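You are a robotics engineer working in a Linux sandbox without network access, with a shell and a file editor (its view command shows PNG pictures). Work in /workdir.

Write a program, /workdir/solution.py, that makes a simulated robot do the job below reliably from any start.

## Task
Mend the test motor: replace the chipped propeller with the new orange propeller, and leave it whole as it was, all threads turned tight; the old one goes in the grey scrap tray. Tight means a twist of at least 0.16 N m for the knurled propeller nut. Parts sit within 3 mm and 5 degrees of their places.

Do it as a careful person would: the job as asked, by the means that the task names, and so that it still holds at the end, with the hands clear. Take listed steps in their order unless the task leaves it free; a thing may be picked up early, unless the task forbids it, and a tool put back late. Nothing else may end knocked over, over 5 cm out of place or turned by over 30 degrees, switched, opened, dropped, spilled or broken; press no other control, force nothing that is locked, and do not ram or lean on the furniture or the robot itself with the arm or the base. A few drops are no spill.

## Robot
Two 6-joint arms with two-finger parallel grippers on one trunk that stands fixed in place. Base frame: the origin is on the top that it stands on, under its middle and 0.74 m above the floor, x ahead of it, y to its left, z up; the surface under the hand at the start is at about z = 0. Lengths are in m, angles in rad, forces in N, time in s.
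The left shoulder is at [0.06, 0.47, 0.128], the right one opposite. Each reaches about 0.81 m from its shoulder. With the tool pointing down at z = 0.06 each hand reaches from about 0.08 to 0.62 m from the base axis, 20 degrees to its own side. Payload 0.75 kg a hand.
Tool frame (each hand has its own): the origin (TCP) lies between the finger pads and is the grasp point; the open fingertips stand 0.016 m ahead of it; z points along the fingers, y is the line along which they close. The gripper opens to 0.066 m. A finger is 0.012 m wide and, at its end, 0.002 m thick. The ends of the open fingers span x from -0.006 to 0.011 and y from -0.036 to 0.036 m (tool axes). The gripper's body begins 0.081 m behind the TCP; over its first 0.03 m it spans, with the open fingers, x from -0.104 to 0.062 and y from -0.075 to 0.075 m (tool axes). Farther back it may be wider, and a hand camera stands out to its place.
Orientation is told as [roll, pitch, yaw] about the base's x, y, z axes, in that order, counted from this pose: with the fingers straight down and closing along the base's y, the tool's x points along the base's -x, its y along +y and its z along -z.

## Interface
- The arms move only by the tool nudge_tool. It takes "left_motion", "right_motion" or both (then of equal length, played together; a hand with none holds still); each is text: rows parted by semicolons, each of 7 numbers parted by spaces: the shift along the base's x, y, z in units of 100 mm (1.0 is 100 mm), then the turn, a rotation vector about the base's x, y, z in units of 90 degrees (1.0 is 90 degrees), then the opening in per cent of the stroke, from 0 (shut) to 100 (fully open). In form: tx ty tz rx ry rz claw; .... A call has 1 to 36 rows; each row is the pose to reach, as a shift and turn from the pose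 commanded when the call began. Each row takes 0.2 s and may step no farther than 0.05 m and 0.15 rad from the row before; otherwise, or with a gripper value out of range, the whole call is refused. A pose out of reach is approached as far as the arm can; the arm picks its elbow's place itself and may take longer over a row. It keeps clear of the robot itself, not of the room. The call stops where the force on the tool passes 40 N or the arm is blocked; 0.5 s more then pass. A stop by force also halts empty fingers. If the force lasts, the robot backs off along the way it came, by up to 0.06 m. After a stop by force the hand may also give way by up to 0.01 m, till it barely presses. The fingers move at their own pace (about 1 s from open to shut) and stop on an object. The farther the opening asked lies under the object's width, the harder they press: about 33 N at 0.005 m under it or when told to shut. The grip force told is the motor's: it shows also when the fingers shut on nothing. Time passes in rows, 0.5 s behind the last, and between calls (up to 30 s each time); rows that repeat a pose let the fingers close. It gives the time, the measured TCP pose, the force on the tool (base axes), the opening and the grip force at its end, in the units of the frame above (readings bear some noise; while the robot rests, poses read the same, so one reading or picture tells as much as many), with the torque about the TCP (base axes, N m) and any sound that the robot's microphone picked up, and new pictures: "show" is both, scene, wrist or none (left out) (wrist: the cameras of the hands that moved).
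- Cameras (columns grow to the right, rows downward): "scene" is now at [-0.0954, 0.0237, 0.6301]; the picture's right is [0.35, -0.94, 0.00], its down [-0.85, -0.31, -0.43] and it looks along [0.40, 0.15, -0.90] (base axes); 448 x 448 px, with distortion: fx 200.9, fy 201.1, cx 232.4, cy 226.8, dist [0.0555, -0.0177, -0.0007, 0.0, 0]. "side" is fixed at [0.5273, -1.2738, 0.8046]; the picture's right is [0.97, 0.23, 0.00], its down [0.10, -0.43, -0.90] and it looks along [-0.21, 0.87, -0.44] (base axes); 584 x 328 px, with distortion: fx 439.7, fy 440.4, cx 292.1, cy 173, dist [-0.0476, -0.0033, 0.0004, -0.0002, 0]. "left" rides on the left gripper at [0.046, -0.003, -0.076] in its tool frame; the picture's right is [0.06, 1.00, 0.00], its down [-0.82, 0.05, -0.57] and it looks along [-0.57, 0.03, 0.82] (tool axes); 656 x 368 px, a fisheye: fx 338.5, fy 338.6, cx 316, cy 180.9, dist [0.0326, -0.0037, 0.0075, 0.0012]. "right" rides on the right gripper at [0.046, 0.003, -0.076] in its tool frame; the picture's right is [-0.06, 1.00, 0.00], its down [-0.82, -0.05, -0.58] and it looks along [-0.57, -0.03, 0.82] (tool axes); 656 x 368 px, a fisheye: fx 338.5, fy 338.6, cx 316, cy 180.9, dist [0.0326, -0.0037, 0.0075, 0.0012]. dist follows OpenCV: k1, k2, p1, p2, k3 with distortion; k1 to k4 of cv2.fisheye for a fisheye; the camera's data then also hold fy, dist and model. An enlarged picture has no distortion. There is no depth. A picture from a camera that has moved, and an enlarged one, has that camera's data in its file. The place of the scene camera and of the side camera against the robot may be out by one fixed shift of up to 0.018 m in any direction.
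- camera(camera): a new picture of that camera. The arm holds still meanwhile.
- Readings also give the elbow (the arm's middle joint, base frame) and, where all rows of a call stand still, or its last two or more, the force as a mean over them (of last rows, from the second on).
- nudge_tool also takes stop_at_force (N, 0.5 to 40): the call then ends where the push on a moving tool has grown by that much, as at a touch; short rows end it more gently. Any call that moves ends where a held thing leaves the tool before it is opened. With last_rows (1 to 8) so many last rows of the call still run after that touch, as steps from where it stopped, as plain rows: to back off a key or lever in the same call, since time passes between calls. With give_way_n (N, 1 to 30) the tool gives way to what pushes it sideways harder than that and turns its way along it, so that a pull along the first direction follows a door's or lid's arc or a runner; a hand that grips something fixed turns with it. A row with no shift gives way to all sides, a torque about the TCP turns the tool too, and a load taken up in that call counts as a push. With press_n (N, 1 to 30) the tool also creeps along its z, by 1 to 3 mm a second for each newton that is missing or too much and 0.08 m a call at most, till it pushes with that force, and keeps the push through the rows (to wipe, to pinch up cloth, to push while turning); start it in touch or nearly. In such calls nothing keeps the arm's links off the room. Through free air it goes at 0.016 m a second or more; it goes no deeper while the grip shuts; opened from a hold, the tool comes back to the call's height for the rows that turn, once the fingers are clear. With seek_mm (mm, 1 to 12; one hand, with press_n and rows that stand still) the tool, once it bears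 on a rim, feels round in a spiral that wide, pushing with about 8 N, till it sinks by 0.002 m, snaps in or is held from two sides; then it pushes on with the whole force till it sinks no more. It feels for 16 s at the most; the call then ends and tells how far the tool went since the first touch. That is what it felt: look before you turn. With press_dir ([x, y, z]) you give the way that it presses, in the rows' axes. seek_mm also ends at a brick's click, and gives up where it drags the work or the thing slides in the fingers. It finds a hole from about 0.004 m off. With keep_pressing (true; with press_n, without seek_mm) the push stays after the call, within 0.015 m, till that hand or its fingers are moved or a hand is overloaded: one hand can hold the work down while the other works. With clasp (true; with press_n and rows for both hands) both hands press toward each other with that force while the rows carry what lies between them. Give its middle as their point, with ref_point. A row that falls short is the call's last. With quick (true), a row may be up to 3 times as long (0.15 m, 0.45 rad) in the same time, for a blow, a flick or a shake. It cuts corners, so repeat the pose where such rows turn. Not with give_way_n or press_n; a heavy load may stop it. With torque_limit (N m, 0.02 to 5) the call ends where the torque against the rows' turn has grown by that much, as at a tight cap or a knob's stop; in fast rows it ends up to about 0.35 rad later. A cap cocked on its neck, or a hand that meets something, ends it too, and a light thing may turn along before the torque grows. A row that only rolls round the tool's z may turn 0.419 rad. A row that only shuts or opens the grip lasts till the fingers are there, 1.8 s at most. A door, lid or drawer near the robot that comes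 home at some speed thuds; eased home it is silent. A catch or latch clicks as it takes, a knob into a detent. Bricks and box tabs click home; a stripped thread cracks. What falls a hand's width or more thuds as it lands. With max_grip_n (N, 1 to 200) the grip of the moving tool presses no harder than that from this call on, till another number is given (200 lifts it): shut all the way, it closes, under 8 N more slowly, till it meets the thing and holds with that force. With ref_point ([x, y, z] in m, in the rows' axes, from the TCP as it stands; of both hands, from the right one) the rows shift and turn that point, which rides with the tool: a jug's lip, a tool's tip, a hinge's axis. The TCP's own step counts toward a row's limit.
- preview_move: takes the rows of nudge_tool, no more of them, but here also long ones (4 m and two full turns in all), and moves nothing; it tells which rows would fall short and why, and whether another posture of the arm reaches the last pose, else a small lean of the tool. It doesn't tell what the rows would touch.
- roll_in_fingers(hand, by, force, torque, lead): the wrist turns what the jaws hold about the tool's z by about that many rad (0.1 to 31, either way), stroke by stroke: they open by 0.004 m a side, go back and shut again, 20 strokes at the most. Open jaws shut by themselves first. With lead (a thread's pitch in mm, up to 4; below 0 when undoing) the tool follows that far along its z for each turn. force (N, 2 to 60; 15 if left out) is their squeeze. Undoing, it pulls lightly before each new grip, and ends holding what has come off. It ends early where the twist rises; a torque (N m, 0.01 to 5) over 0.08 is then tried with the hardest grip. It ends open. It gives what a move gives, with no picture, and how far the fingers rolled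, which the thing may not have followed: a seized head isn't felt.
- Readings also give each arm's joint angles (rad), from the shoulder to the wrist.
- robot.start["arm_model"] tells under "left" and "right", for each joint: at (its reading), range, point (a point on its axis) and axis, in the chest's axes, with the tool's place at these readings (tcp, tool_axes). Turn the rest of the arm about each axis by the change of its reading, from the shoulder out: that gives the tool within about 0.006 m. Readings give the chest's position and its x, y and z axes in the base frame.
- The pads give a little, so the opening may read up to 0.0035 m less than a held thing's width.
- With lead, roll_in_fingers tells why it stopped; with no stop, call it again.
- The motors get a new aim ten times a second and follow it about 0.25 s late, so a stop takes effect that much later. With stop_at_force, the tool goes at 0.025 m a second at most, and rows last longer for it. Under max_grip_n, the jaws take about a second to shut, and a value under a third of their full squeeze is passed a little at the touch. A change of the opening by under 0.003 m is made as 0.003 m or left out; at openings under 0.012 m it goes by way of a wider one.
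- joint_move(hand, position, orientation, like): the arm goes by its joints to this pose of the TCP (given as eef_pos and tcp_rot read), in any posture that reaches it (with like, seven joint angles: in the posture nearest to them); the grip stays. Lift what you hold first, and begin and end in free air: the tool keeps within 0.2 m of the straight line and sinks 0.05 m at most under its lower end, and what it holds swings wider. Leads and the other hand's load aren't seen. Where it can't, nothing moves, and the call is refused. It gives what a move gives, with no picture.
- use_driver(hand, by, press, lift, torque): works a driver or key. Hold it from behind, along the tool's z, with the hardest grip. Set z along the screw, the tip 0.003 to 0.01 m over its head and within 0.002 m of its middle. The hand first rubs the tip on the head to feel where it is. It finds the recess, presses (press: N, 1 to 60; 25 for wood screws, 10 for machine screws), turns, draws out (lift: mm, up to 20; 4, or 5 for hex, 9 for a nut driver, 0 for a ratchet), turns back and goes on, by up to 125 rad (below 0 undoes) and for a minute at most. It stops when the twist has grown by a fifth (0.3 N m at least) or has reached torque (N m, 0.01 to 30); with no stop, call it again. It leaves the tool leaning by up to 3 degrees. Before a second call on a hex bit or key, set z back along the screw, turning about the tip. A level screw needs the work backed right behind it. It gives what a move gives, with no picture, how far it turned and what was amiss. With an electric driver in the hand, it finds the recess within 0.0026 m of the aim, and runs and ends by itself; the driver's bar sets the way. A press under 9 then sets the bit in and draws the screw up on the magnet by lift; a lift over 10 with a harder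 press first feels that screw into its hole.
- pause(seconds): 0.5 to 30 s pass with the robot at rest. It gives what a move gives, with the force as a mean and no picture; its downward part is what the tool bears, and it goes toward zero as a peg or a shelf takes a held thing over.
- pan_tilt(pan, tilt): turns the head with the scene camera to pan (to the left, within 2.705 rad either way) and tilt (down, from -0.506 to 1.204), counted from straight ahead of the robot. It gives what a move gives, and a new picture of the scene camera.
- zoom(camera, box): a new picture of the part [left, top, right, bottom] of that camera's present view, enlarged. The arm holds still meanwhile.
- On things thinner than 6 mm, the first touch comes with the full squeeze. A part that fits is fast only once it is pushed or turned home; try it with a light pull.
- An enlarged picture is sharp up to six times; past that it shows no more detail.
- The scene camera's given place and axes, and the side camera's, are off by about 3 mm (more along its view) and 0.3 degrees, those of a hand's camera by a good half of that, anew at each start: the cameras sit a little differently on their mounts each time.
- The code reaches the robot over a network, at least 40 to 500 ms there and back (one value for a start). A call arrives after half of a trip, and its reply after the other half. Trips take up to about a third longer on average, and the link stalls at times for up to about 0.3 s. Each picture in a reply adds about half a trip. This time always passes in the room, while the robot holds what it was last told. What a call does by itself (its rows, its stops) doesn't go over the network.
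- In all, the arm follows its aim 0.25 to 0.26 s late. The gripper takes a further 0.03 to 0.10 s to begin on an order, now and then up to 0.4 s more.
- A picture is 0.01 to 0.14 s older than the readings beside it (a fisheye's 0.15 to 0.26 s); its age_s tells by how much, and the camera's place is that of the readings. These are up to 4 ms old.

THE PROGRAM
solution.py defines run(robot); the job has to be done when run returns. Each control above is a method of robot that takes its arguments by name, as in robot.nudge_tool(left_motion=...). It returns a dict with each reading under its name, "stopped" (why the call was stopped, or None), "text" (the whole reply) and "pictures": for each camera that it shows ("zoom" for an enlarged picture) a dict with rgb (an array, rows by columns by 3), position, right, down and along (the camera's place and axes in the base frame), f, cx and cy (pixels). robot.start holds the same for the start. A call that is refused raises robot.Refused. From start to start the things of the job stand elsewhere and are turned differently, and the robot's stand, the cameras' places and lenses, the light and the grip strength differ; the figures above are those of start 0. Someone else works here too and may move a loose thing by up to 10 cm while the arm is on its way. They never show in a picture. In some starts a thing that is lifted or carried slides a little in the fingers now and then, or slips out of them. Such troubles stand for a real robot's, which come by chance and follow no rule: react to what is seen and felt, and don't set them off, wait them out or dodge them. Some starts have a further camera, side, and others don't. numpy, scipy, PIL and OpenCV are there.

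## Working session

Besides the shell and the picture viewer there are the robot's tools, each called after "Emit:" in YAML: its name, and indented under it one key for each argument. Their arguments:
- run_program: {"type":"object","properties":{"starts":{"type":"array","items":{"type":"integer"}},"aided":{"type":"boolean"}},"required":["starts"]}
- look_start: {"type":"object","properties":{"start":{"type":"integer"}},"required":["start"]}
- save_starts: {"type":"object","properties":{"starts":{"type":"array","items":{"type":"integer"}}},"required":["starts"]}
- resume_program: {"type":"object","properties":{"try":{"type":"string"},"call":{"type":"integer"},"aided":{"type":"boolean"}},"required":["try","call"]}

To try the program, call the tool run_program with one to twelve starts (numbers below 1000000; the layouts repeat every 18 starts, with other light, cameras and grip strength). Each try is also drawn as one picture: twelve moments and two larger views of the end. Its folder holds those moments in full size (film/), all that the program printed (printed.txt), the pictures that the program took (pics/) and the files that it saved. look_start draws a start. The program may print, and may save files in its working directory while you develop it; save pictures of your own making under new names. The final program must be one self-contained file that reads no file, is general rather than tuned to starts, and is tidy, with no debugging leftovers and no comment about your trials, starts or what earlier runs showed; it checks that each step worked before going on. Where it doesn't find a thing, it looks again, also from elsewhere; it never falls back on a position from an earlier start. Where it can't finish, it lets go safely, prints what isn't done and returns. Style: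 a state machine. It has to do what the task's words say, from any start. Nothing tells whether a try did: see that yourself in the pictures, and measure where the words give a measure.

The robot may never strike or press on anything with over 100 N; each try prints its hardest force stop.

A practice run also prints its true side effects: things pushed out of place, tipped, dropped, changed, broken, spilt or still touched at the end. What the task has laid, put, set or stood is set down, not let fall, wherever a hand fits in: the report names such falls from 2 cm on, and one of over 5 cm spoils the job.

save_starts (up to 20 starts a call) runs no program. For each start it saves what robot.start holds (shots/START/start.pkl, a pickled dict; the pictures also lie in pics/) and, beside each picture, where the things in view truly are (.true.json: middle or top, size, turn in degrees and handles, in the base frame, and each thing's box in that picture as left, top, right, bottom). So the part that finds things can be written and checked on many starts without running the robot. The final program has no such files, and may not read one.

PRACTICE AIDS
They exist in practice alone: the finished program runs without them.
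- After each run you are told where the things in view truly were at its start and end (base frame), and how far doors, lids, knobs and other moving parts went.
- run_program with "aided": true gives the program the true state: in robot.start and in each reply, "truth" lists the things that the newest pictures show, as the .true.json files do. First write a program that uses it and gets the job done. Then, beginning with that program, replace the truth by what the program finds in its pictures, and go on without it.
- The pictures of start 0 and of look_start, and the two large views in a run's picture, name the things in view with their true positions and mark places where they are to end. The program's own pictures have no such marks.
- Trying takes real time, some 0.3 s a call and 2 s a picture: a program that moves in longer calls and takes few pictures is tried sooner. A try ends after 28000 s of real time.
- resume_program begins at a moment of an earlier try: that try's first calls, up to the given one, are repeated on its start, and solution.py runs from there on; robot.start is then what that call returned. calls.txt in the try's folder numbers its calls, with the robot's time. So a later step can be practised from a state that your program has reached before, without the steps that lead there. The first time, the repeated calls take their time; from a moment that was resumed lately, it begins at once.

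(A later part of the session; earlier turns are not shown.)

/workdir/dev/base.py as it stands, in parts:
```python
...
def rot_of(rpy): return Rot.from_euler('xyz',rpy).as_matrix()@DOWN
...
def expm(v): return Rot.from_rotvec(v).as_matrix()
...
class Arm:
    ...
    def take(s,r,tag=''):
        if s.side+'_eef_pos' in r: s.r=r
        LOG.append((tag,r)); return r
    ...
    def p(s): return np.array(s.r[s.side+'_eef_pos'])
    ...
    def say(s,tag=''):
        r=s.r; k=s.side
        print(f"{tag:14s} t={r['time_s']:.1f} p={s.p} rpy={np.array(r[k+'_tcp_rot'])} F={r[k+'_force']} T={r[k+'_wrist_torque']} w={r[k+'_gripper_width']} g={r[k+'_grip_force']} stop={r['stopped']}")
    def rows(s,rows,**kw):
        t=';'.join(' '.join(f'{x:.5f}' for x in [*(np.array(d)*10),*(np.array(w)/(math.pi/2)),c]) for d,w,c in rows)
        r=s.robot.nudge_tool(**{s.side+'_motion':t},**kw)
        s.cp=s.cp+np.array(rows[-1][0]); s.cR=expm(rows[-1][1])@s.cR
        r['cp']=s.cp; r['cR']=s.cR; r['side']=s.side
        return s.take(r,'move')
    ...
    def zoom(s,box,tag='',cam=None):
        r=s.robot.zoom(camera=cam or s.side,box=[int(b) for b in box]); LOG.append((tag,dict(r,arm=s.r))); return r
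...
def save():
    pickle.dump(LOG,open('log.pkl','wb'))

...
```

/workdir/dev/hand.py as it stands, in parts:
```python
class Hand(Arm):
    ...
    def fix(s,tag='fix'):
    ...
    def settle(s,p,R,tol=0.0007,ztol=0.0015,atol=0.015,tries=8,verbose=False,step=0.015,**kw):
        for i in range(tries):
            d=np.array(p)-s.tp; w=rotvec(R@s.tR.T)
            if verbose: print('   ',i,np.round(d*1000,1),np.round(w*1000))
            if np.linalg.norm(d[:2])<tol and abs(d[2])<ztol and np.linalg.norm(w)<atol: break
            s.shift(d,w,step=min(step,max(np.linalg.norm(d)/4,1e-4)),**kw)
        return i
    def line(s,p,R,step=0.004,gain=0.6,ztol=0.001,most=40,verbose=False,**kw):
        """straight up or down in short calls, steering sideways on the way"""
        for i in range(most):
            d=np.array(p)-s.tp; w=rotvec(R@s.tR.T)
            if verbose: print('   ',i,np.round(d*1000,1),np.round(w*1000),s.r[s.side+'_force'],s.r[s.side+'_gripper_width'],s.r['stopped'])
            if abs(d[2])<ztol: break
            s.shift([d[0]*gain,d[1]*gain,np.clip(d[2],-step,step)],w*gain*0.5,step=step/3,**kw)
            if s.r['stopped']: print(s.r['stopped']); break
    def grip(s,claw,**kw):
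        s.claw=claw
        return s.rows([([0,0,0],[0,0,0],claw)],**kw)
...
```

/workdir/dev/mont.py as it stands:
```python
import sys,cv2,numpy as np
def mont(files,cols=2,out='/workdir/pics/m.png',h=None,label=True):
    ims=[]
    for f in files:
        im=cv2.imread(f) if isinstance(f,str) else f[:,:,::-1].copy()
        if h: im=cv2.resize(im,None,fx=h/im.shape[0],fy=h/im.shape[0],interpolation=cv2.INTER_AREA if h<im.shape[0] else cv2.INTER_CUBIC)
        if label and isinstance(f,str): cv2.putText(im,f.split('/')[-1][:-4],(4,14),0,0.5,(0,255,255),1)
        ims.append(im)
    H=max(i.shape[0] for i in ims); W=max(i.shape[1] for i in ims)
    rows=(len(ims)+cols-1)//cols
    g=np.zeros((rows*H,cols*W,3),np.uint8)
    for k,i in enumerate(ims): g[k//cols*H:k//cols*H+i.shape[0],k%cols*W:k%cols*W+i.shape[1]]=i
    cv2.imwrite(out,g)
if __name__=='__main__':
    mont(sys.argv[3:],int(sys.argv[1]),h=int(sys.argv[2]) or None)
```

Emit:
run_program:
  starts: [0]
  aided: true

```text
start 0: the program ran to its end; ended at 79 s after 52 calls; force stops 0; side effects: ms cone is still touched; picture: runs/010_start0/film.png
truly, at the start (base frame, m): motor test stand middle [0.325, 0.084, 0.061], turned -130.0 degrees; orange propeller middle [0.293, 0.359, 0.006], turned -160.0 degrees; white spinner cone middle [0.325, 0.084, 0.115], turned -130.0 degrees; chipped propeller middle [0.331, 0.092, 0.083], turned -130.0 degrees; scrap top [0.219, -0.121, 0.004], turned -94.0 degrees; grey scrap tray middle [0.219, -0.121, 0.011], turned -94.0 degrees; yellow supply lead middle [0.266, -0.25, 0.003]; leaflet middle [0.573, 0.118, 0.133], turned -95.0 degrees; yellow plug middle [0.305, -0.29, 0.006], turned -90.0 degrees; white plug middle [0.325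, -0.343, 0.006], turned -90.0 degrees
truly, at the end (base frame, m): motor test stand middle [0.325, 0.084, 0.061], turned -130.0 degrees; orange propeller middle [0.293, 0.359, 0.006], turned -160.0 degrees; thick washer middle [0.325, 0.084, 0.093], turned -130.0 degrees; knurled propeller nut middle [0.325, 0.084, 0.104], turned -130.0 degrees; white spinner cone middle [0.324, 0.083, 0.159], turned -131.0 degrees; chipped propeller middle [0.331, 0.092, 0.083], turned -130.0 degrees; scrap top [0.219, -0.121, 0.004], turned -94.0 degrees; leaflet middle [0.573, 0.118, 0.133], turned -95.0 degrees; grey scrap tray middle [0.219, -0.121, 0.011], turned -94.0 degrees; white lead middle [0.229, -0.395, 0.002]; white plug middle [0.325, -0.343, 0.006], turned -90.0 degrees; yellow plug middle [0.305, -0.29, 0.006], turned -90.0 degrees; yellow supply lead middle [0.266, -0.25, 0.003]; white plug middle [0.325, -0.447, 0.006], turned -90.0 degrees; red plug middle [0.328, -0.493, 0.006], turned -90.0 degrees; purple hard-case pack middle [0.422, -0.625, 0.028], turned -90.0 degrees
 0.2 -128.8]
    0 [-0.3 -1.2 46.3] [ -6.  -2. -14.] [2.9, -5.2, 0.4] 0.0381 None
    1 [-0.9 -0.6 41.4] [ -1.   1. -15.] [-2.4, 1.9, -5.4] 0.0381 None
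    2 [-1.1 -0.2 38.2] [ -4.  -0. -10.] [-0.5, 1.1, -5.4] 0.0381 None
    3 [-0.3 -0.6 37. ] [ -6.  -2. -10.] [0.6, 0.3, -6.7] 0.0381 None
    4 [-0.7 -0.5 34.7] [-5. -2. -5.] [2.1, -3.3, -4.0] 0.0381 None
    5 [ 0.5  0.2 30.8] [-6. -3. -3.] [1.8, -0.9, -6.2] 0.0381 None
    6 [ 0.7  0.1 27.4] [-6. -3. -3.] [0.9, -1.9, -5.8] 0.0381 None
    7 [ 0.4  0.9 19.7] [ 4.  2. -3.] [6.4, -10.2, 0.6] 0.0381 None
    8 [ 0.6  0.5 18.9] [ 4.  2. -3.] [-1.0, 0.3, -6.3] 0.0381 None
    9 [-0.6  0.7 11.8] [2. 2. 5.] [-0.4, -0.4, -4.7] 0.0381 None
    10 [-1.2  0.4  7.1] [0. 1. 6.] [-1.1, 0.3, -5.8] 0.0381 None
    11 [-1.1  0.1  6. ] [-1. -1.  6.] [3.3, -4.2, -4.6] 0.0381 None
pull           t=77.7 p=[0.3233 0.0754 0.1446] rpy=[ 0.04   0.047 -2.334] F=[1.2, -2.7, -4.8] T=[-0.22, -0.18, -0.01] w=0.0381 g=12.5 stop=None
time_s: 77.7
left_eef_pos: [0.3233, 0.0754, 0.1446]
left_tcp_rot: [0.04, 0.047, -2.334]
left_force: [1.2, -2.7, -4.8]
left_wrist_torque: [-0.22, -0.18, -0.01]
left_gripper_width: 0.0381
left_grip_force: 12.5
left_joint angles: [1.005, 0.398, 0.0, 1.299, -0.056, 1.419, -1.321]
left_elbow: [0.152, 0.3248, 0.3811]
right_eef_pos: [0.2506, -0.3518, 0.2865]
right_tcp_rot: [0.012, 0.001, -0.007]
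right_force: [0.8, 0.2, -0.3]
right_wrist_torque: [0.01, 0.01, 0.0]
right_gripper_width: 0.066
right_grip_force: 0.1
right_joint angles: [0.545, -0.428, 0.0, 1.796, 0.012, 1.77, 0.552]
right_elbow: [-0.0001, -0.506, 0.4261]
left joints allow a turn about the tool's z of: [1.745, -4.363]
chest position: [-0.0002, -0.0001, 0.1279]
chest axes: [[1.0, 0.0, 0.0], [0.0, 1.0, 0.0], [0.0, 0.0, 1.0]]
head pan, tilt: [0.353, 1.127]
  fix fix [18.4  3.9  3.1] [-0.56  3.51  3.8 ] 196 0.98 3.9 tcp [0.3417 0.0793 0.1477] rpy [   0.1   -0.1 -130. ]
[{'name': 'motor test stand', 'centre': [0.325, 0.084, 0.061], 'size': [0.13, 0.13, 0.122], 'yaw': -130.0, 'tilt': 0, 'foot_top_z': [0.0, 0.122]}, {'name': 'thick washer', 'centre': [0.325, 0.084, 0.093], 'size': [0.023, 0.023, 0.008], 'yaw': -130.0, 'tilt': 0, 'foot_top_z': [0.089, 0.097]}, {'name': 'knurled propeller nut', 'centre': [0.325, 0.084, 0.104], 'size': [0.026, 0.026, 0.014], 'yaw': -130.0, 'tilt': 0, 'foot_top_z': [0.097, 0.111]}, {'name': 'white spinner cone', 'centre': [0.324, 0.083, 0.159], 'size': [0.039, 0.039, 0.048], 'yaw': -131.0, 'tilt': 0, 'foot_top_z': [0.135, 0.183]}]
```

```bash
cd /workdir/runs/010_start0; head -32 printed.txt | cut -c1-170; cd pics; python3 /workdir/dev/mont.py 3 368 $(ls *.png | grep -v 000_ | tail -7 | grep -v scene); tail -4 ../calls.txt
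```

```text
  fix fix [12.7 -4.9  4.6] [-1.72  3.09  2.82] 284 0.95 3.6 tcp [0.3164 0.2828 0.2865] rpy [-1.5  3.4  2.8]
  fix fix [18.5  3.4  3.2] [-0.84  3.67  3.04] 318 0.95 3.3 tcp [0.3473 0.0858 0.2089] rpy [  -1.4   -0.3 -130.1]
    0 [ -5.8  -6.7 -38.9] [-12. -22.   9.]
    1 [-0.2  0.8  2. ] [-17.  -2.   2.]
    2 [0.5 1.  7.1] [-12.  -6.   2.]
    3 [0.3 1.1 7.2] [-10.  -3.   0.]
    4 [0.2 0.6 2.3] [-3.  2. -1.]
    5 [ 1.   0.  -0.9] [ 3. -2. -2.]
    6 [-0.7 -0.9 -1.4] [ 3. -2. -3.]
    7 [-0.4 -0.5 -2.2] [ 1.  3. -2.]
  fix fix [18.5  3.5  2.8] [-0.66  3.66  3.55] 298 0.94 2.9 tcp [0.342  0.0795 0.1722] rpy [   0.2    0.1 -129.3]
    0 [ -0.5  -0.4 -67.2] [ 1.  3. -5.] [3.7, -5.8, 0.8] 0.066 None
    1 [ -0.7   0.5 -60.7] [ 6.  8. -3.] [5.4, -9.5, 2.7] 0.066 None
    2 [  1.   -0.5 -53.2] [ 5.  3. -2.] [4.3, -8.7, 2.3] 0.066 None
    3 [  0.2   1.  -49.4] [13.  7. -2.] [3.1, -4.8, 3.5] 0.066 None
    4 [  0.2   0.3 -44.2] [10.  9. -0.] [3.3, -4.7, 3.7] 0.066 None
    5 [  0.4  -0.7 -38.4] [12.  8. -0.] [1.8, -3.8, 3.5] 0.066 None
    6 [  0.2  -1.2 -34. ] [12.  8. -0.] [-2.2, 2.3, 2.6] 0.066 None
    7 [ -0.   -0.5 -27.8] [13. 10.  2.] [0.0, -1.0, 3.4] 0.066 None
    8 [  0.1  -0.3 -17.1] [ 8.  4. -3.] [-0.8, 1.4, 2.8] 0.066 None
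    9 [  0.2  -0.2 -10.4] [ 8.  4. -2.] [2.1, -0.9, 3.0] 0.066 None
    10 [ 0.1  0.2 -2.5] [4. 2. 0.] [0.1, -0.7, 4.7] 0.066 None
    11 [ 0.6 -0.5 -0. ] [2. 0. 0.] [0.8, -0.8, 4.7] 0.066 None
    0 [ 0.6 -0.5 -0. ] [2. 0. 0.]
    1 [ 0.6 -0.8  2.2] [-0. -3.  0.]
    2 [-0.3 -0.1  2.8] [-3. -3.  0.]
    3 [-0.9  0.9  0.7] [-2. -1.  0.]
    4 [-0.8  1.   0.8] [-2. -1.  0.]
    5 [-0.4  0.1  2.1] [-6. -2.  0.]
    6 [ 1.  -0.4  3.8] [-9. -3.  2.]
    7 [ 1.2 -0.7  5.2] [-9. -2.  2.]
  fix fix [18.6  4.4  3.1] [-0.49  3.41  4.34] 202 0.95 2.8 tcp [0.3408 0.0811 0.1009] rpy [  -0.4    0.6 -128.8]
49 77.7 s nudge_tool
50 77.9 s camera
51 78.6 s camera
52 79.0 s zoom
```

View /workdir/pics/m.png

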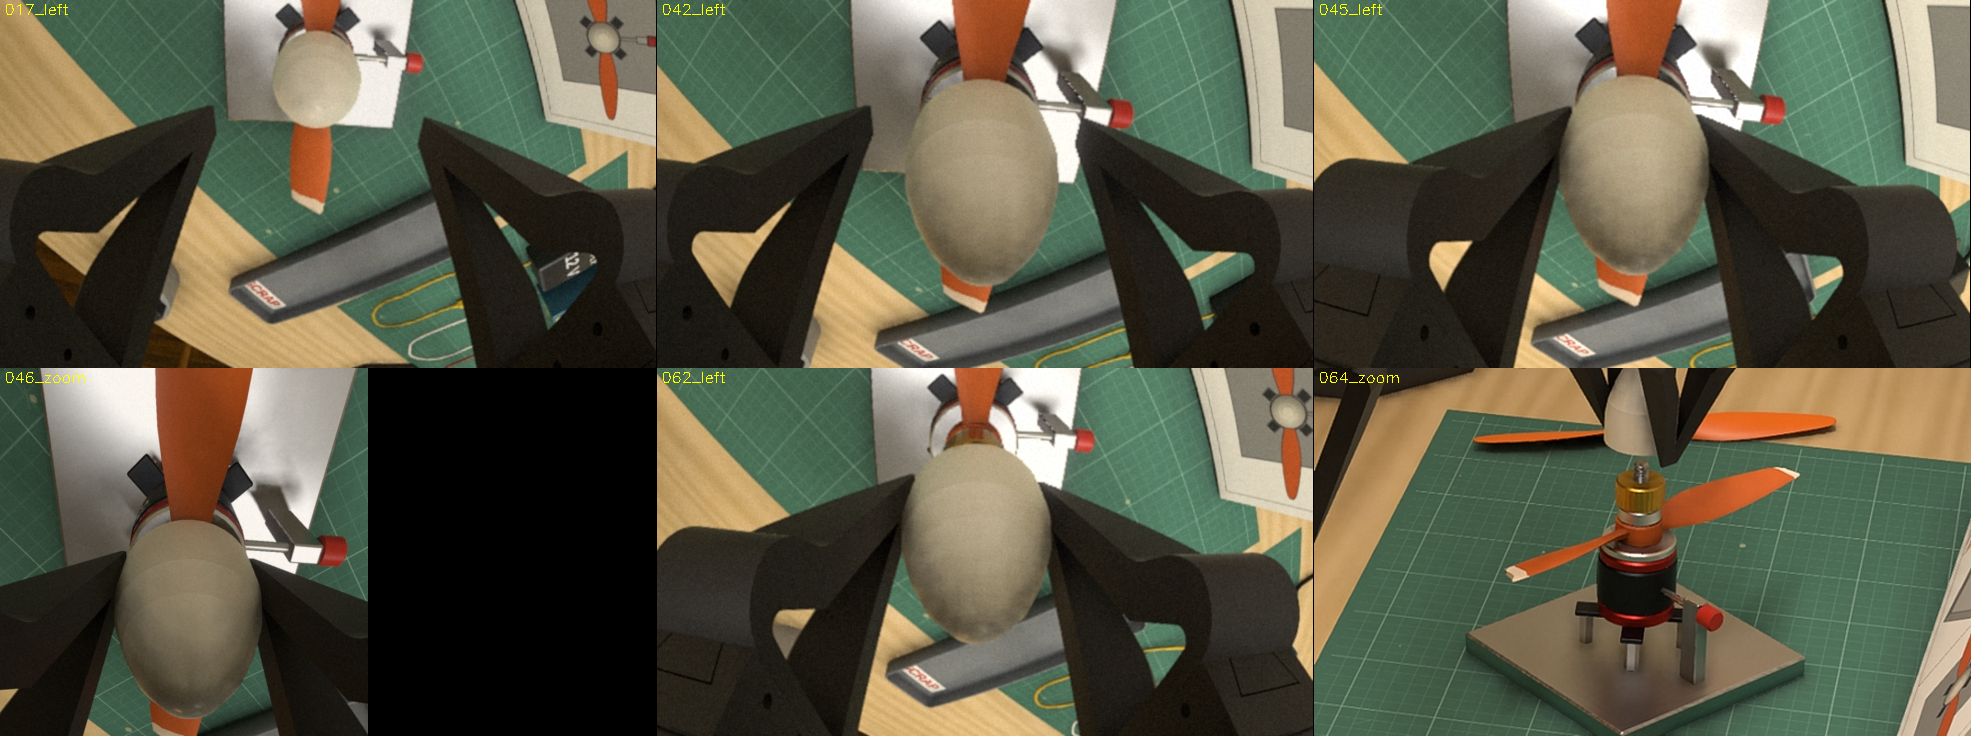

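```bash
cd /workdir/dev; sed -i 's/^CAMR=.*/CAMR=np.array([[0.0586,-0.8170,-0.5737],[0.9983,0.0476,0.0343],[-0.0006,-0.5747,0.8183]])/' hand.py
cat >> hand.py <<'EOF'
def tr(L,*names,cam='scene'):
    r=L.robot.camera(camera=cam)
    print('   TRUE',[(o['name'][:12],o['centre'],o['yaw'],o['tilt']) for o in r['truth'] if any(n in o['name'] for n in names)])
def extra(r): 
    print('   TXT',[l for l in r['text'].split('\n') if not l.startswith(('left_','right_','chest','head','time_s','left joints'))])
EOF
cat > e8.py <<'EOF'
def run(robot):
    L=Hand(robot); Rr=Arm(robot,'right')
    c=np.array([0.3415,0.0791]); yaw=math.radians(-129.6)
    R=rot_of([0,0,yaw]); R1=rot_of([0,0,-1.0])
    L.claw=0; L.dp=np.array([18.4,3.9,3.1])*1e-3; L.dR=expm(np.radians([-0.56,3.51,3.8]))
    L.settle([*c,0.17],R,tol=0.003,ztol=0.005,atol=0.03)
    P=[0.41,0.24]
    L.settle([*P,0.17],R1,tol=0.003,ztol=0.005,atol=0.03); 
    L.settle([*P,0.05],R1,tol=0.003,ztol=0.003,atol=0.03); L.fix()
    L.line([*P,0.016],R1,step=0.005,verbose=True,most=10)
    L.grip(100); L.say('rel'); L.fix()
    L.settle([*P,0.16],R1,tol=0.003,ztol=0.005,atol=0.03)
    L.settle([*c,0.16],R1,tol=0.002,ztol=0.005,atol=0.03); L.fix('nutview')
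    L.zoom([256,20,376,140]); robot.zoom(camera="side", box=[305,165,350,200])
    L.line([*c,0.111],R1,step=0.008); L.fix()
    L.line([*c,0.111],R1,step=0.002,verbose=True)
    L.grip(60); L.fix()
    tr(L,'nut','washer','chipped','spinner','stand')
    for i in range(3):
        r=L.take(robot.roll_in_fingers(hand='left',by=-6.28,force=30,lead=-1.25)); L.say('roll'); extra(r)
        tr(L,'nut','washer','chipped','stand'); L.fix()
        robot.zoom(camera="side", box=[305,165,350,200])
    save()
EOF
cat base.py cam.py grid.py edges.py hand.py e8.py > ../solution.py
```

```text
(no output)
```

Emit:
resume_program:
  try: "010_start0"
  call: 49
  aided: true

```text
start 0: the program ran to its end; ended at 300 s after 50 calls; force stops 0; side effects: none; picture: runs/011_start0/film.png
truly, at the start (base frame, m): motor test stand middle [0.325, 0.084, 0.061], turned -130.0 degrees; orange propeller middle [0.293, 0.359, 0.006], turned -160.0 degrees; white spinner cone middle [0.325, 0.084, 0.115], turned -130.0 degrees; chipped propeller middle [0.331, 0.092, 0.083], turned -130.0 degrees; scrap top [0.219, -0.121, 0.004], turned -94.0 degrees; grey scrap tray middle [0.219, -0.121, 0.011], turned -94.0 degrees; yellow supply lead middle [0.266, -0.25, 0.003]; leaflet middle [0.573, 0.118, 0.133], turned -95.0 degrees; yellow plug middle [0.305, -0.29, 0.006], turned -90.0 degrees; white plug middle [0.325, -0.343, 0.006], turned -90.0 degrees
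truly, at the end (base frame, m): motor test stand middle [0.324, 0.084, 0.061], turned -129.0 degrees; orange propeller middle [0.293, 0.359, 0.006], turned -160.0 degrees; thick washer middle [0.324, 0.085, 0.093], turned -141.0 degrees; knurled propeller nut middle [0.324, 0.084, 0.108], turned 105.0 degrees; white spinner cone middle [0.396, 0.246, 0.024], turned -58.0 degrees; chipped propeller middle [0.333, 0.089, 0.083], turned -156.0 degrees; scrap top [0.219, -0.121, 0.004], turned -94.0 degrees; leaflet middle [0.573, 0.118, 0.133], turned -95.0 degrees; grey scrap tray middle [0.219, -0.121, 0.011], turned -94.0 degrees; white lead middle [0.229, -0.395, 0.002]; white plug middle [0.325, -0.343, 0.006], turned -90.0 degrees; yellow plug middle [0.305, -0.29, 0.006], turned -90.0 degrees; yellow supply lead middle [0.266, -0.25, 0.003]; white plug middle [0.325, -0.447, 0.006], turned -90.0 degrees; red plug middle [0.328, -0.493, 0.006], turned -90.0 degrees; purple hard-case pack middle [0.422, -0.625, 0.028], turned -90.0 degrees
 [ 5.  7. -0.] [-2.8, 2.2, 28.2] 0.0381 None
rel            t=107.0 p=[0.4066 0.244  0.0172] rpy=[ 0.084 -0.024 -1.099] F=[3.2, 9.9, 26.7] T=[-0.21, 0.89, -0.13] w=0.0645 g=0.1 stop=None
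  fix fix [15.3  3.7  4.5] [-1.73  2.68  5.58] 168 0.93 2.6 tcp [0.4219 0.2477 0.0217] rpy [  1.6  -1.5 -57.3]
  fix nutview [15.5  3.5  3.2] [-0.59  3.37  3.79] 286 0.95 3.2 tcp [0.3403 0.0782 0.1566] rpy [  0.1   1.4 -59.3]
  fix fix [16.1  4.1  3. ] [-0.58  3.38  4.33] 280 0.96 3.5 tcp [0.3426 0.0805 0.1109] rpy [  0.1   0.  -56.7]
    0 [-1.1 -1.4  0.1] [ -2.   1. -11.] [-1.3, 1.8, 2.2] 0.066 None
  fix fix [16.1  4.1  3. ] [-0.6   3.39  4.3 ] 262 0.95 3.5 tcp [0.3425 0.0806 0.1101] rpy [ -0.    0.1 -56.7]
   TRUE [('motor test s', [0.325, 0.084, 0.061], -130.0, 0), ('thick washer', [0.325, 0.084, 0.093], -130.0, 0), ('knurled prop', [0.325, 0.084, 0.104], -130.0, 0), ('white spinne', [0.396, 0.246, 0.024], -58.0, 0), ('chipped prop', [0.331, 0.092, 0.083], -130.0, 0)]
roll           t=195.6 p=[0.3236 0.0771 0.1053] rpy=[ 0.005 -0.056  0.4  ] F=[1.7, -3.7, 1.6] T=[0.28, 0.09, 0.02] w=0.058 g=0.4 stop=None
   TXT ['fingers rolled: -4.154', 'strokes: 6']
   TRUE [('motor test s', [0.324, 0.084, 0.061], -130.0, 0), ('thick washer', [0.325, 0.084, 0.093], -74.0, 0), ('knurled prop', [0.324, 0.084, 0.105], 107.0, 0), ('chipped prop', [0.324, 0.094, 0.083], -83.0, 0)]
  fix fix [15.6  0.9  3.5] [-0.55  3.29  4.25] 304 0.97 3.9 tcp [0.3392 0.078  0.1088] rpy [ 1.2  0.  27.1]
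roll           t=236.5 p=[0.3241 0.0788 0.106 ] rpy=[-0.019 -0.047  1.023] F=[0.1, 0.2, 1.2] T=[0.16, 0.23, 0.0] w=0.0567 g=0.0 stop=None
   TXT ['fingers rolled: -6.283', 'strokes: 3']
   TRUE [('motor test s', [0.324, 0.085, 0.061], -129.0, 0), ('thick washer', [0.324, 0.084, 0.093], -79.0, 0), ('knurled prop', [0.324, 0.085, 0.106], 104.0, 0), ('chipped prop', [0.334, 0.084, 0.083], 176.0, 0)]
  fix fix [16.9 -0.1  3.2] [-0.53  3.32  4.25] 254 0.95 3.8 tcp [0.341  0.0787 0.1092] rpy [ 1.5 -0.6 62.8]
roll           t=298.4 p=[0.3246 0.0784 0.1073] rpy=[-0.01  -0.051  0.982] F=[1.2, -2.7, 0.9] T=[0.25, 0.12, 0.01] w=0.0556 g=0.1 stop=None
   TXT ['fingers rolled: -6.283', 'strokes: 5']
   TRUE [('motor test s', [0.324, 0.084, 0.061], -129.0, 0), ('thick washer', [0.324, 0.085, 0.093], -141.0, 0), ('knurled prop', [0.324, 0.084, 0.108], 105.0, 0), ('chipped prop', [0.333, 0.089, 0.083], -156.0, 0)]
  fix fix [16.9  0.1  3.2] [-0.52  3.3   4.24] 248 0.97 3.8 tcp [0.3415 0.0785 0.1105] rpy [ 2.  -0.7 60.4]
```

```bash
cd /workdir/runs/011_start0; head -12 printed.txt | cut -c1-170; cd pics; ls *.png; python3 /workdir/dev/mont.py 3 368 $(ls *zoom.png) $(ls *left.png | tail -5);  tail -4 ../calls.txt
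```

```text
  fix fix [14.7  2.3  4.2] [-1.78  2.8   5.33] 172 0.94 3.4 tcp [0.4065 0.239  0.0505] rpy [ -0.3  -1.2 -55.6]
    0 [  3.5   1.  -34.5] [ 21.   7. -29.] [-6.9, 5.9, 0.5] 0.0381 None
    1 [  2.6   1.4 -31.6] [ 20.   6. -17.] [-2.9, 1.8, 2.6] 0.0381 None
    2 [  1.    1.  -27.2] [ 14.  11. -12.] [-0.2, 0.1, 4.4] 0.0381 None
    3 [  0.4  -0.  -21.6] [ 10.   4. -14.] [-3.5, 1.9, 1.2] 0.0382 None
    4 [ -0.9   0.9 -18.1] [12.  7. -9.] [-0.8, 0.6, 3.9] 0.0381 None
    5 [ -1.4  -0.5 -11.9] [ 1.  2. -2.] [-1.5, 0.8, 2.7] 0.0381 None
    6 [-1.8  0.9 -7.6] [ 1.  2. -2.] [-0.1, 0.6, 3.6] 0.0381 None
    7 [-0.6  0.3 -4.5] [ 2.  5. -0.] [2.8, -2.1, 12.1] 0.0381 None
    8 [-0.5  0.3 -4.4] [ 3.  6. -0.] [-1.4, 1.6, 19.7] 0.0381 None
    9 [-0.5  0.3 -4.4] [ 5.  7. -0.] [-2.8, 2.2, 28.2] 0.0381 None
rel            t=107.0 p=[0.4066 0.244  0.0172] rpy=[ 0.084 -0.024 -1.099] F=[3.2, 9.9, 26.7] T=[-0.21, 0.89, -0.13] w=0.0645 g=0.1 stop=None
071_left.png
086_left.png
094_left.png
095_zoom.png
096_zoom.png
105_left.png
108_left.png
109_scene.png
112_scene.png
113_left.png
114_zoom.png
117_scene.png
118_left.png
119_zoom.png
122_scene.png
123_left.png
124_zoom.png
96 298.4 s roll_in_fingers
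97 298.6 s camera
98 299.0 s camera
99 299.7 s zoom
```

View /workdir/pics/m.png

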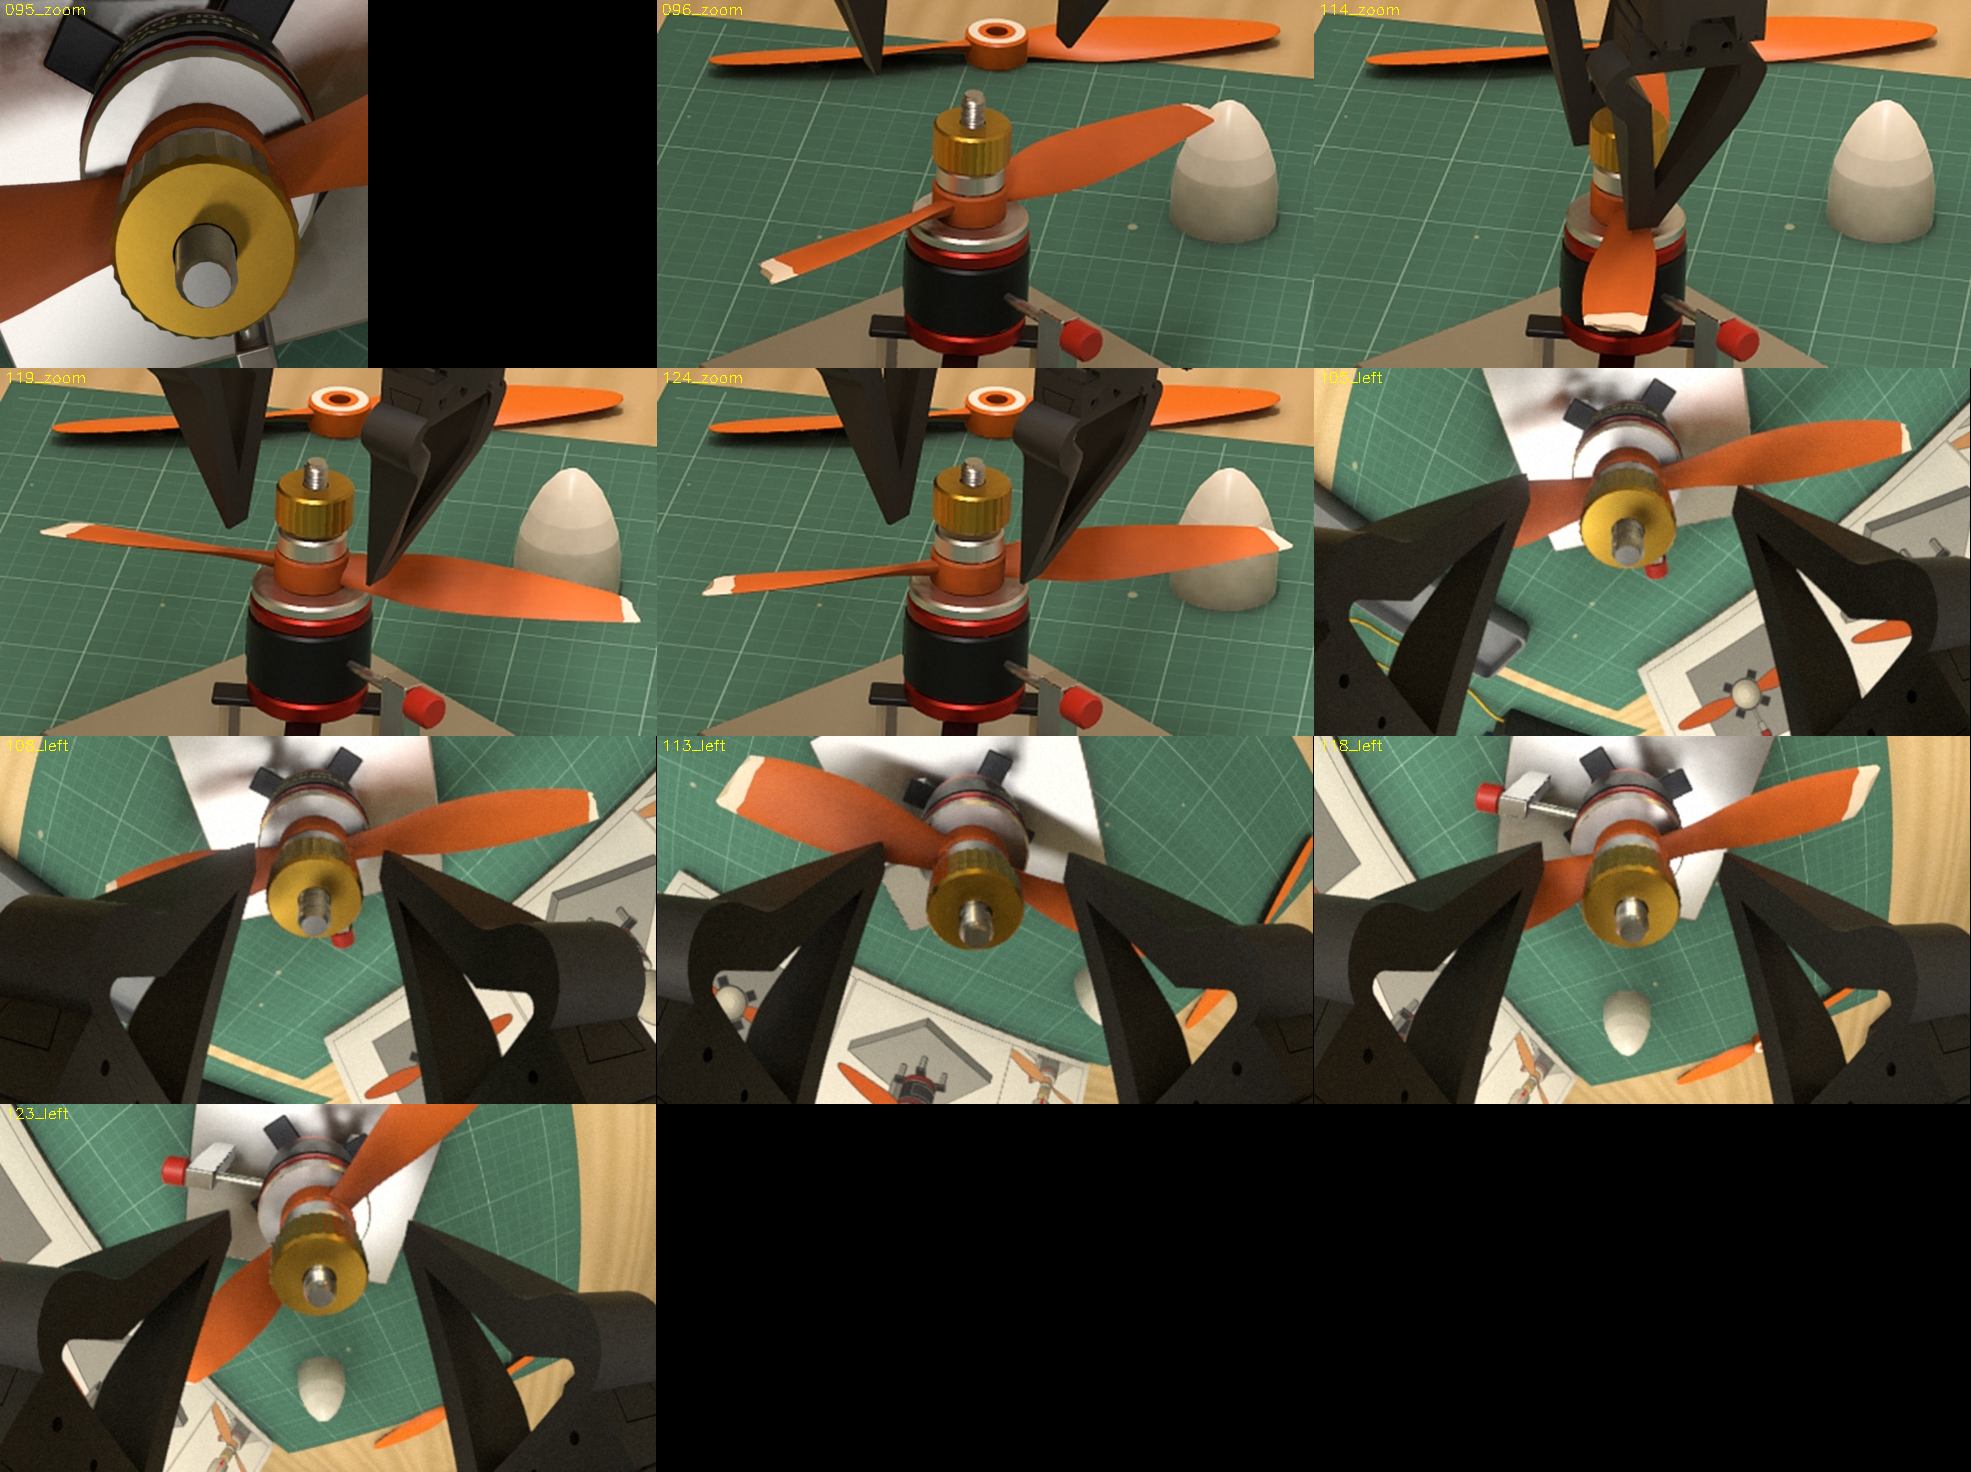

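```bash
cd /workdir/dev; cat > e9.py <<'EOF'
def run(robot):
    L=Hand(robot)
    R=rot_of([0,0,-1.0])
    L.settle([0.431,0.086,0.2],R,tol=0.003,atol=0.02,ztol=0.005,tries=3)
    t=np.array([0.384,0.371,0]); t/=np.linalg.norm(t)
    def seq(name,ds,n=1,hold=0,w=False):
        o=[]
        for d in ds:
            L.rows([((0*t if w else t*d*(j+1)/n),(L.R[:,2]*d*(j+1)/n if w else [0,0,0]),100) for j in range(n)]+[(t*d,[0,0,0],100)]*hold)
            o.append(np.r_[np.array(L.r['left_joint angles'])[[0,1,3]]*1000,L.p[2]*1000])
        o=np.array(o); print(name)
        for k in (0,2): print('  ',' '.join(f'{x:4.0f}' for x in o[:,k]))
    seq('zero',[0]*5)
    seq('.03',[3e-5,-3e-5]*5)
    seq('.1',[1e-4,-1e-4]*6)
    seq('.3',[3e-4,-3e-4]*6)
    seq('1',[1e-3,-1e-3]*6)
    seq('3',[3e-3,-3e-3]*6)
    seq('3 slow',[3e-3,-3e-3]*4,n=10)
    seq('3 hold',[3e-3,-3e-3]*4,n=1,hold=5)
    seq('roll',[0.1,-0.1]*4,n=1,w=True)
EOF
cat base.py cam.py grid.py edges.py hand.py e9.py > ../solution.py
```

```text
(no output)
```

Emit:
run_program:
  starts: [4]
  aided: true

```text
start 4: the program ran to its end; ended at 102 s after 88 calls; force stops 0; side effects: none; picture: runs/012_start4/film.png
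truly, at the start (base frame, m): motor test stand middle [0.431, 0.086, 0.061], turned -88.0 degrees; orange propeller middle [0.457, 0.284, 0.006], turned -99.0 degrees; white spinner cone middle [0.431, 0.086, 0.115], turned -88.0 degrees; chipped propeller middle [0.431, 0.096, 0.083], turned -88.0 degrees; scrap top [0.287, -0.06, 0.004], turned -97.0 degrees; grey scrap tray middle [0.287, -0.06, 0.011], turned -97.0 degrees; yellow supply lead middle [0.316, -0.251, 0.003]; yellow plug middle [0.355, -0.29, 0.006], turned -90.0 degrees; white plug middle [0.374, -0.343, 0.006], turned -90.0 degrees; leaflet middle [0.636, -0.004, 0.133], turned -87.0 degrees; white lead middle [0.279, -0.395, 0.002]
truly, at the end (base frame, m): motor test stand middle [0.431, 0.086, 0.061], turned -88.0 degrees; orange propeller middle [0.457, 0.284, 0.006], turned -99.0 degrees; white spinner cone middle [0.431, 0.086, 0.115], turned -88.0 degrees; chipped propeller middle [0.431, 0.096, 0.083], turned -88.0 degrees; scrap top [0.287, -0.06, 0.004], turned -97.0 degrees; leaflet middle [0.636, -0.004, 0.133], turned -87.0 degrees; grey scrap tray middle [0.287, -0.06, 0.011], turned -97.0 degrees; yellow supply lead middle [0.316, -0.251, 0.003]; yellow plug middle [0.355, -0.29, 0.006], turned -90.0 degrees; white plug middle [0.374, -0.343, 0.006], turned -90.0 degrees; white lead middle [0.279, -0.395, 0.002]
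zero
    801  801  801  801  801
    492  490  490  490  489
.03
    801  801  801  801  801  801  801  801  801  801
    489  489  489  487  487  487  487  487  487  485
.1
    801  801  801  801  799  799  799  799  799  799  799  799
    485  485  487  487  487  485  485  487  487  487  485  489
.3
    799  799  799  799  799  799  799  799  799  799  799  799
    489  490  490  490  478  478  480  485  490  490  490  489
1
    799  798  798  798  798  798  798  798  798  798  798  798
    489  489  492  490  490  490  490  487  490  503  506  506
3
    794  794  794  794  794  794  794  794  794  794  794  794
    506  499  499  496  494  494  494  497  496  497  499  499
3 slow
    794  796  796  796  794  796  796  796
    499  485  499  499  503  503  497  499
3 hold
    794  794  794  796  794  796  794  794
    508  506  503  501  497  497  497  497
roll
    794  794  794  794  794  796  796  796
    520  520  518  520  518  511  504  494
```

```bash
cd /workdir/dev; python3 - <<'EOF'
s=open('e9.py').read()
s=s[:s.index("    seq('zero'")]
s+="""    seq('zero',[0]*8)
    for st in (0.02,0.05,0.09,0.14,0.19,0.3,0.6):
        seq(f'{st} x10',[st*1e-2,-st*1e-2]*5,n=10)
    for st in (0.15,0.25,0.45):
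        seq(f'{st} x1',[st*1e-3]*8+[-st*1e-3]*8,n=1)
"""
open('e9.py','w').write(s)
EOF
cat base.py cam.py grid.py edges.py hand.py e9.py > ../solution.py
```

```text
(no output)
```

Emit:
run_program:
  starts: [4]
  aided: true

```text
start 4: the program ran to its end; ended at 239 s after 127 calls; force stops 0; side effects: none; picture: runs/013_start4/film.png
truly, at the start (base frame, m): motor test stand middle [0.431, 0.086, 0.061], turned -88.0 degrees; orange propeller middle [0.457, 0.284, 0.006], turned -99.0 degrees; white spinner cone middle [0.431, 0.086, 0.115], turned -88.0 degrees; chipped propeller middle [0.431, 0.096, 0.083], turned -88.0 degrees; scrap top [0.287, -0.06, 0.004], turned -97.0 degrees; grey scrap tray middle [0.287, -0.06, 0.011], turned -97.0 degrees; yellow supply lead middle [0.316, -0.251, 0.003]; yellow plug middle [0.355, -0.29, 0.006], turned -90.0 degrees; white plug middle [0.374, -0.343, 0.006], turned -90.0 degrees; leaflet middle [0.636, -0.004, 0.133], turned -87.0 degrees; white lead middle [0.279, -0.395, 0.002]
truly, at the end (base frame, m): motor test stand middle [0.431, 0.086, 0.061], turned -88.0 degrees; orange propeller middle [0.457, 0.284, 0.006], turned -99.0 degrees; white spinner cone middle [0.431, 0.086, 0.115], turned -88.0 degrees; chipped propeller middle [0.431, 0.096, 0.083], turned -88.0 degrees; scrap top [0.287, -0.06, 0.004], turned -97.0 degrees; leaflet middle [0.636, -0.004, 0.133], turned -87.0 degrees; grey scrap tray middle [0.287, -0.06, 0.011], turned -97.0 degrees; yellow supply lead middle [0.316, -0.251, 0.003]; yellow plug middle [0.355, -0.29, 0.006], turned -90.0 degrees; white plug middle [0.374, -0.343, 0.006], turned -90.0 degrees; white lead middle [0.279, -0.395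, 0.002]
zero
    801  801  801  801  801  801  801  801
    492  490  490  490  489  489  489  489
0.02 x10
    801  801  801  799  799  799  799  799  799  799
    487  489  489  490  499  501  503  503  503  531
0.05 x10
    798  798  796  796  796  796  796  796  796  796
    520  518  511  510  517  506  504  504  503  503
0.09 x10
    796  796  796  796  796  796  796  796  796  796
    501  501  504  504  506  508  510  501  506  506
0.14 x10
    796  796  796  796  796  796  796  796  796  796
    506  496  497  492  499  497  497  515  510  511
0.19 x10
    796  796  796  794  794  794  796  796  796  796
    508  510  504  506  506  510  504  497  499  499
0.3 x10
    794  792  794  794  792  794  794  794  792  794
    508  506  503  503  513  501  501  504  503  504
0.6 x10
    789  794  789  792  787  794  789  794  787  794
    508  503  501  497  506  520  494  504  499  489
0.15 x1
    794  794  794  794  794  794  794  794  794  794  794  794  794  794  794  796
    489  504  508  508  508  508  508  508  508  508  506  506  506  503  503  501
0.25 x1
    796  796  796  796  796  796  794  794  794  794  794  794  794  794  794  794
    501  501  499  499  499  501  501  501  501  501  501  510  510  510  510  508
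0.45 x1
    794  794  794  794  794  794  794  794  794  794  794  794  794  794  794  794
    508  506  504  504  504  504  504  503  503  503  503  503  503  501  503  501
```

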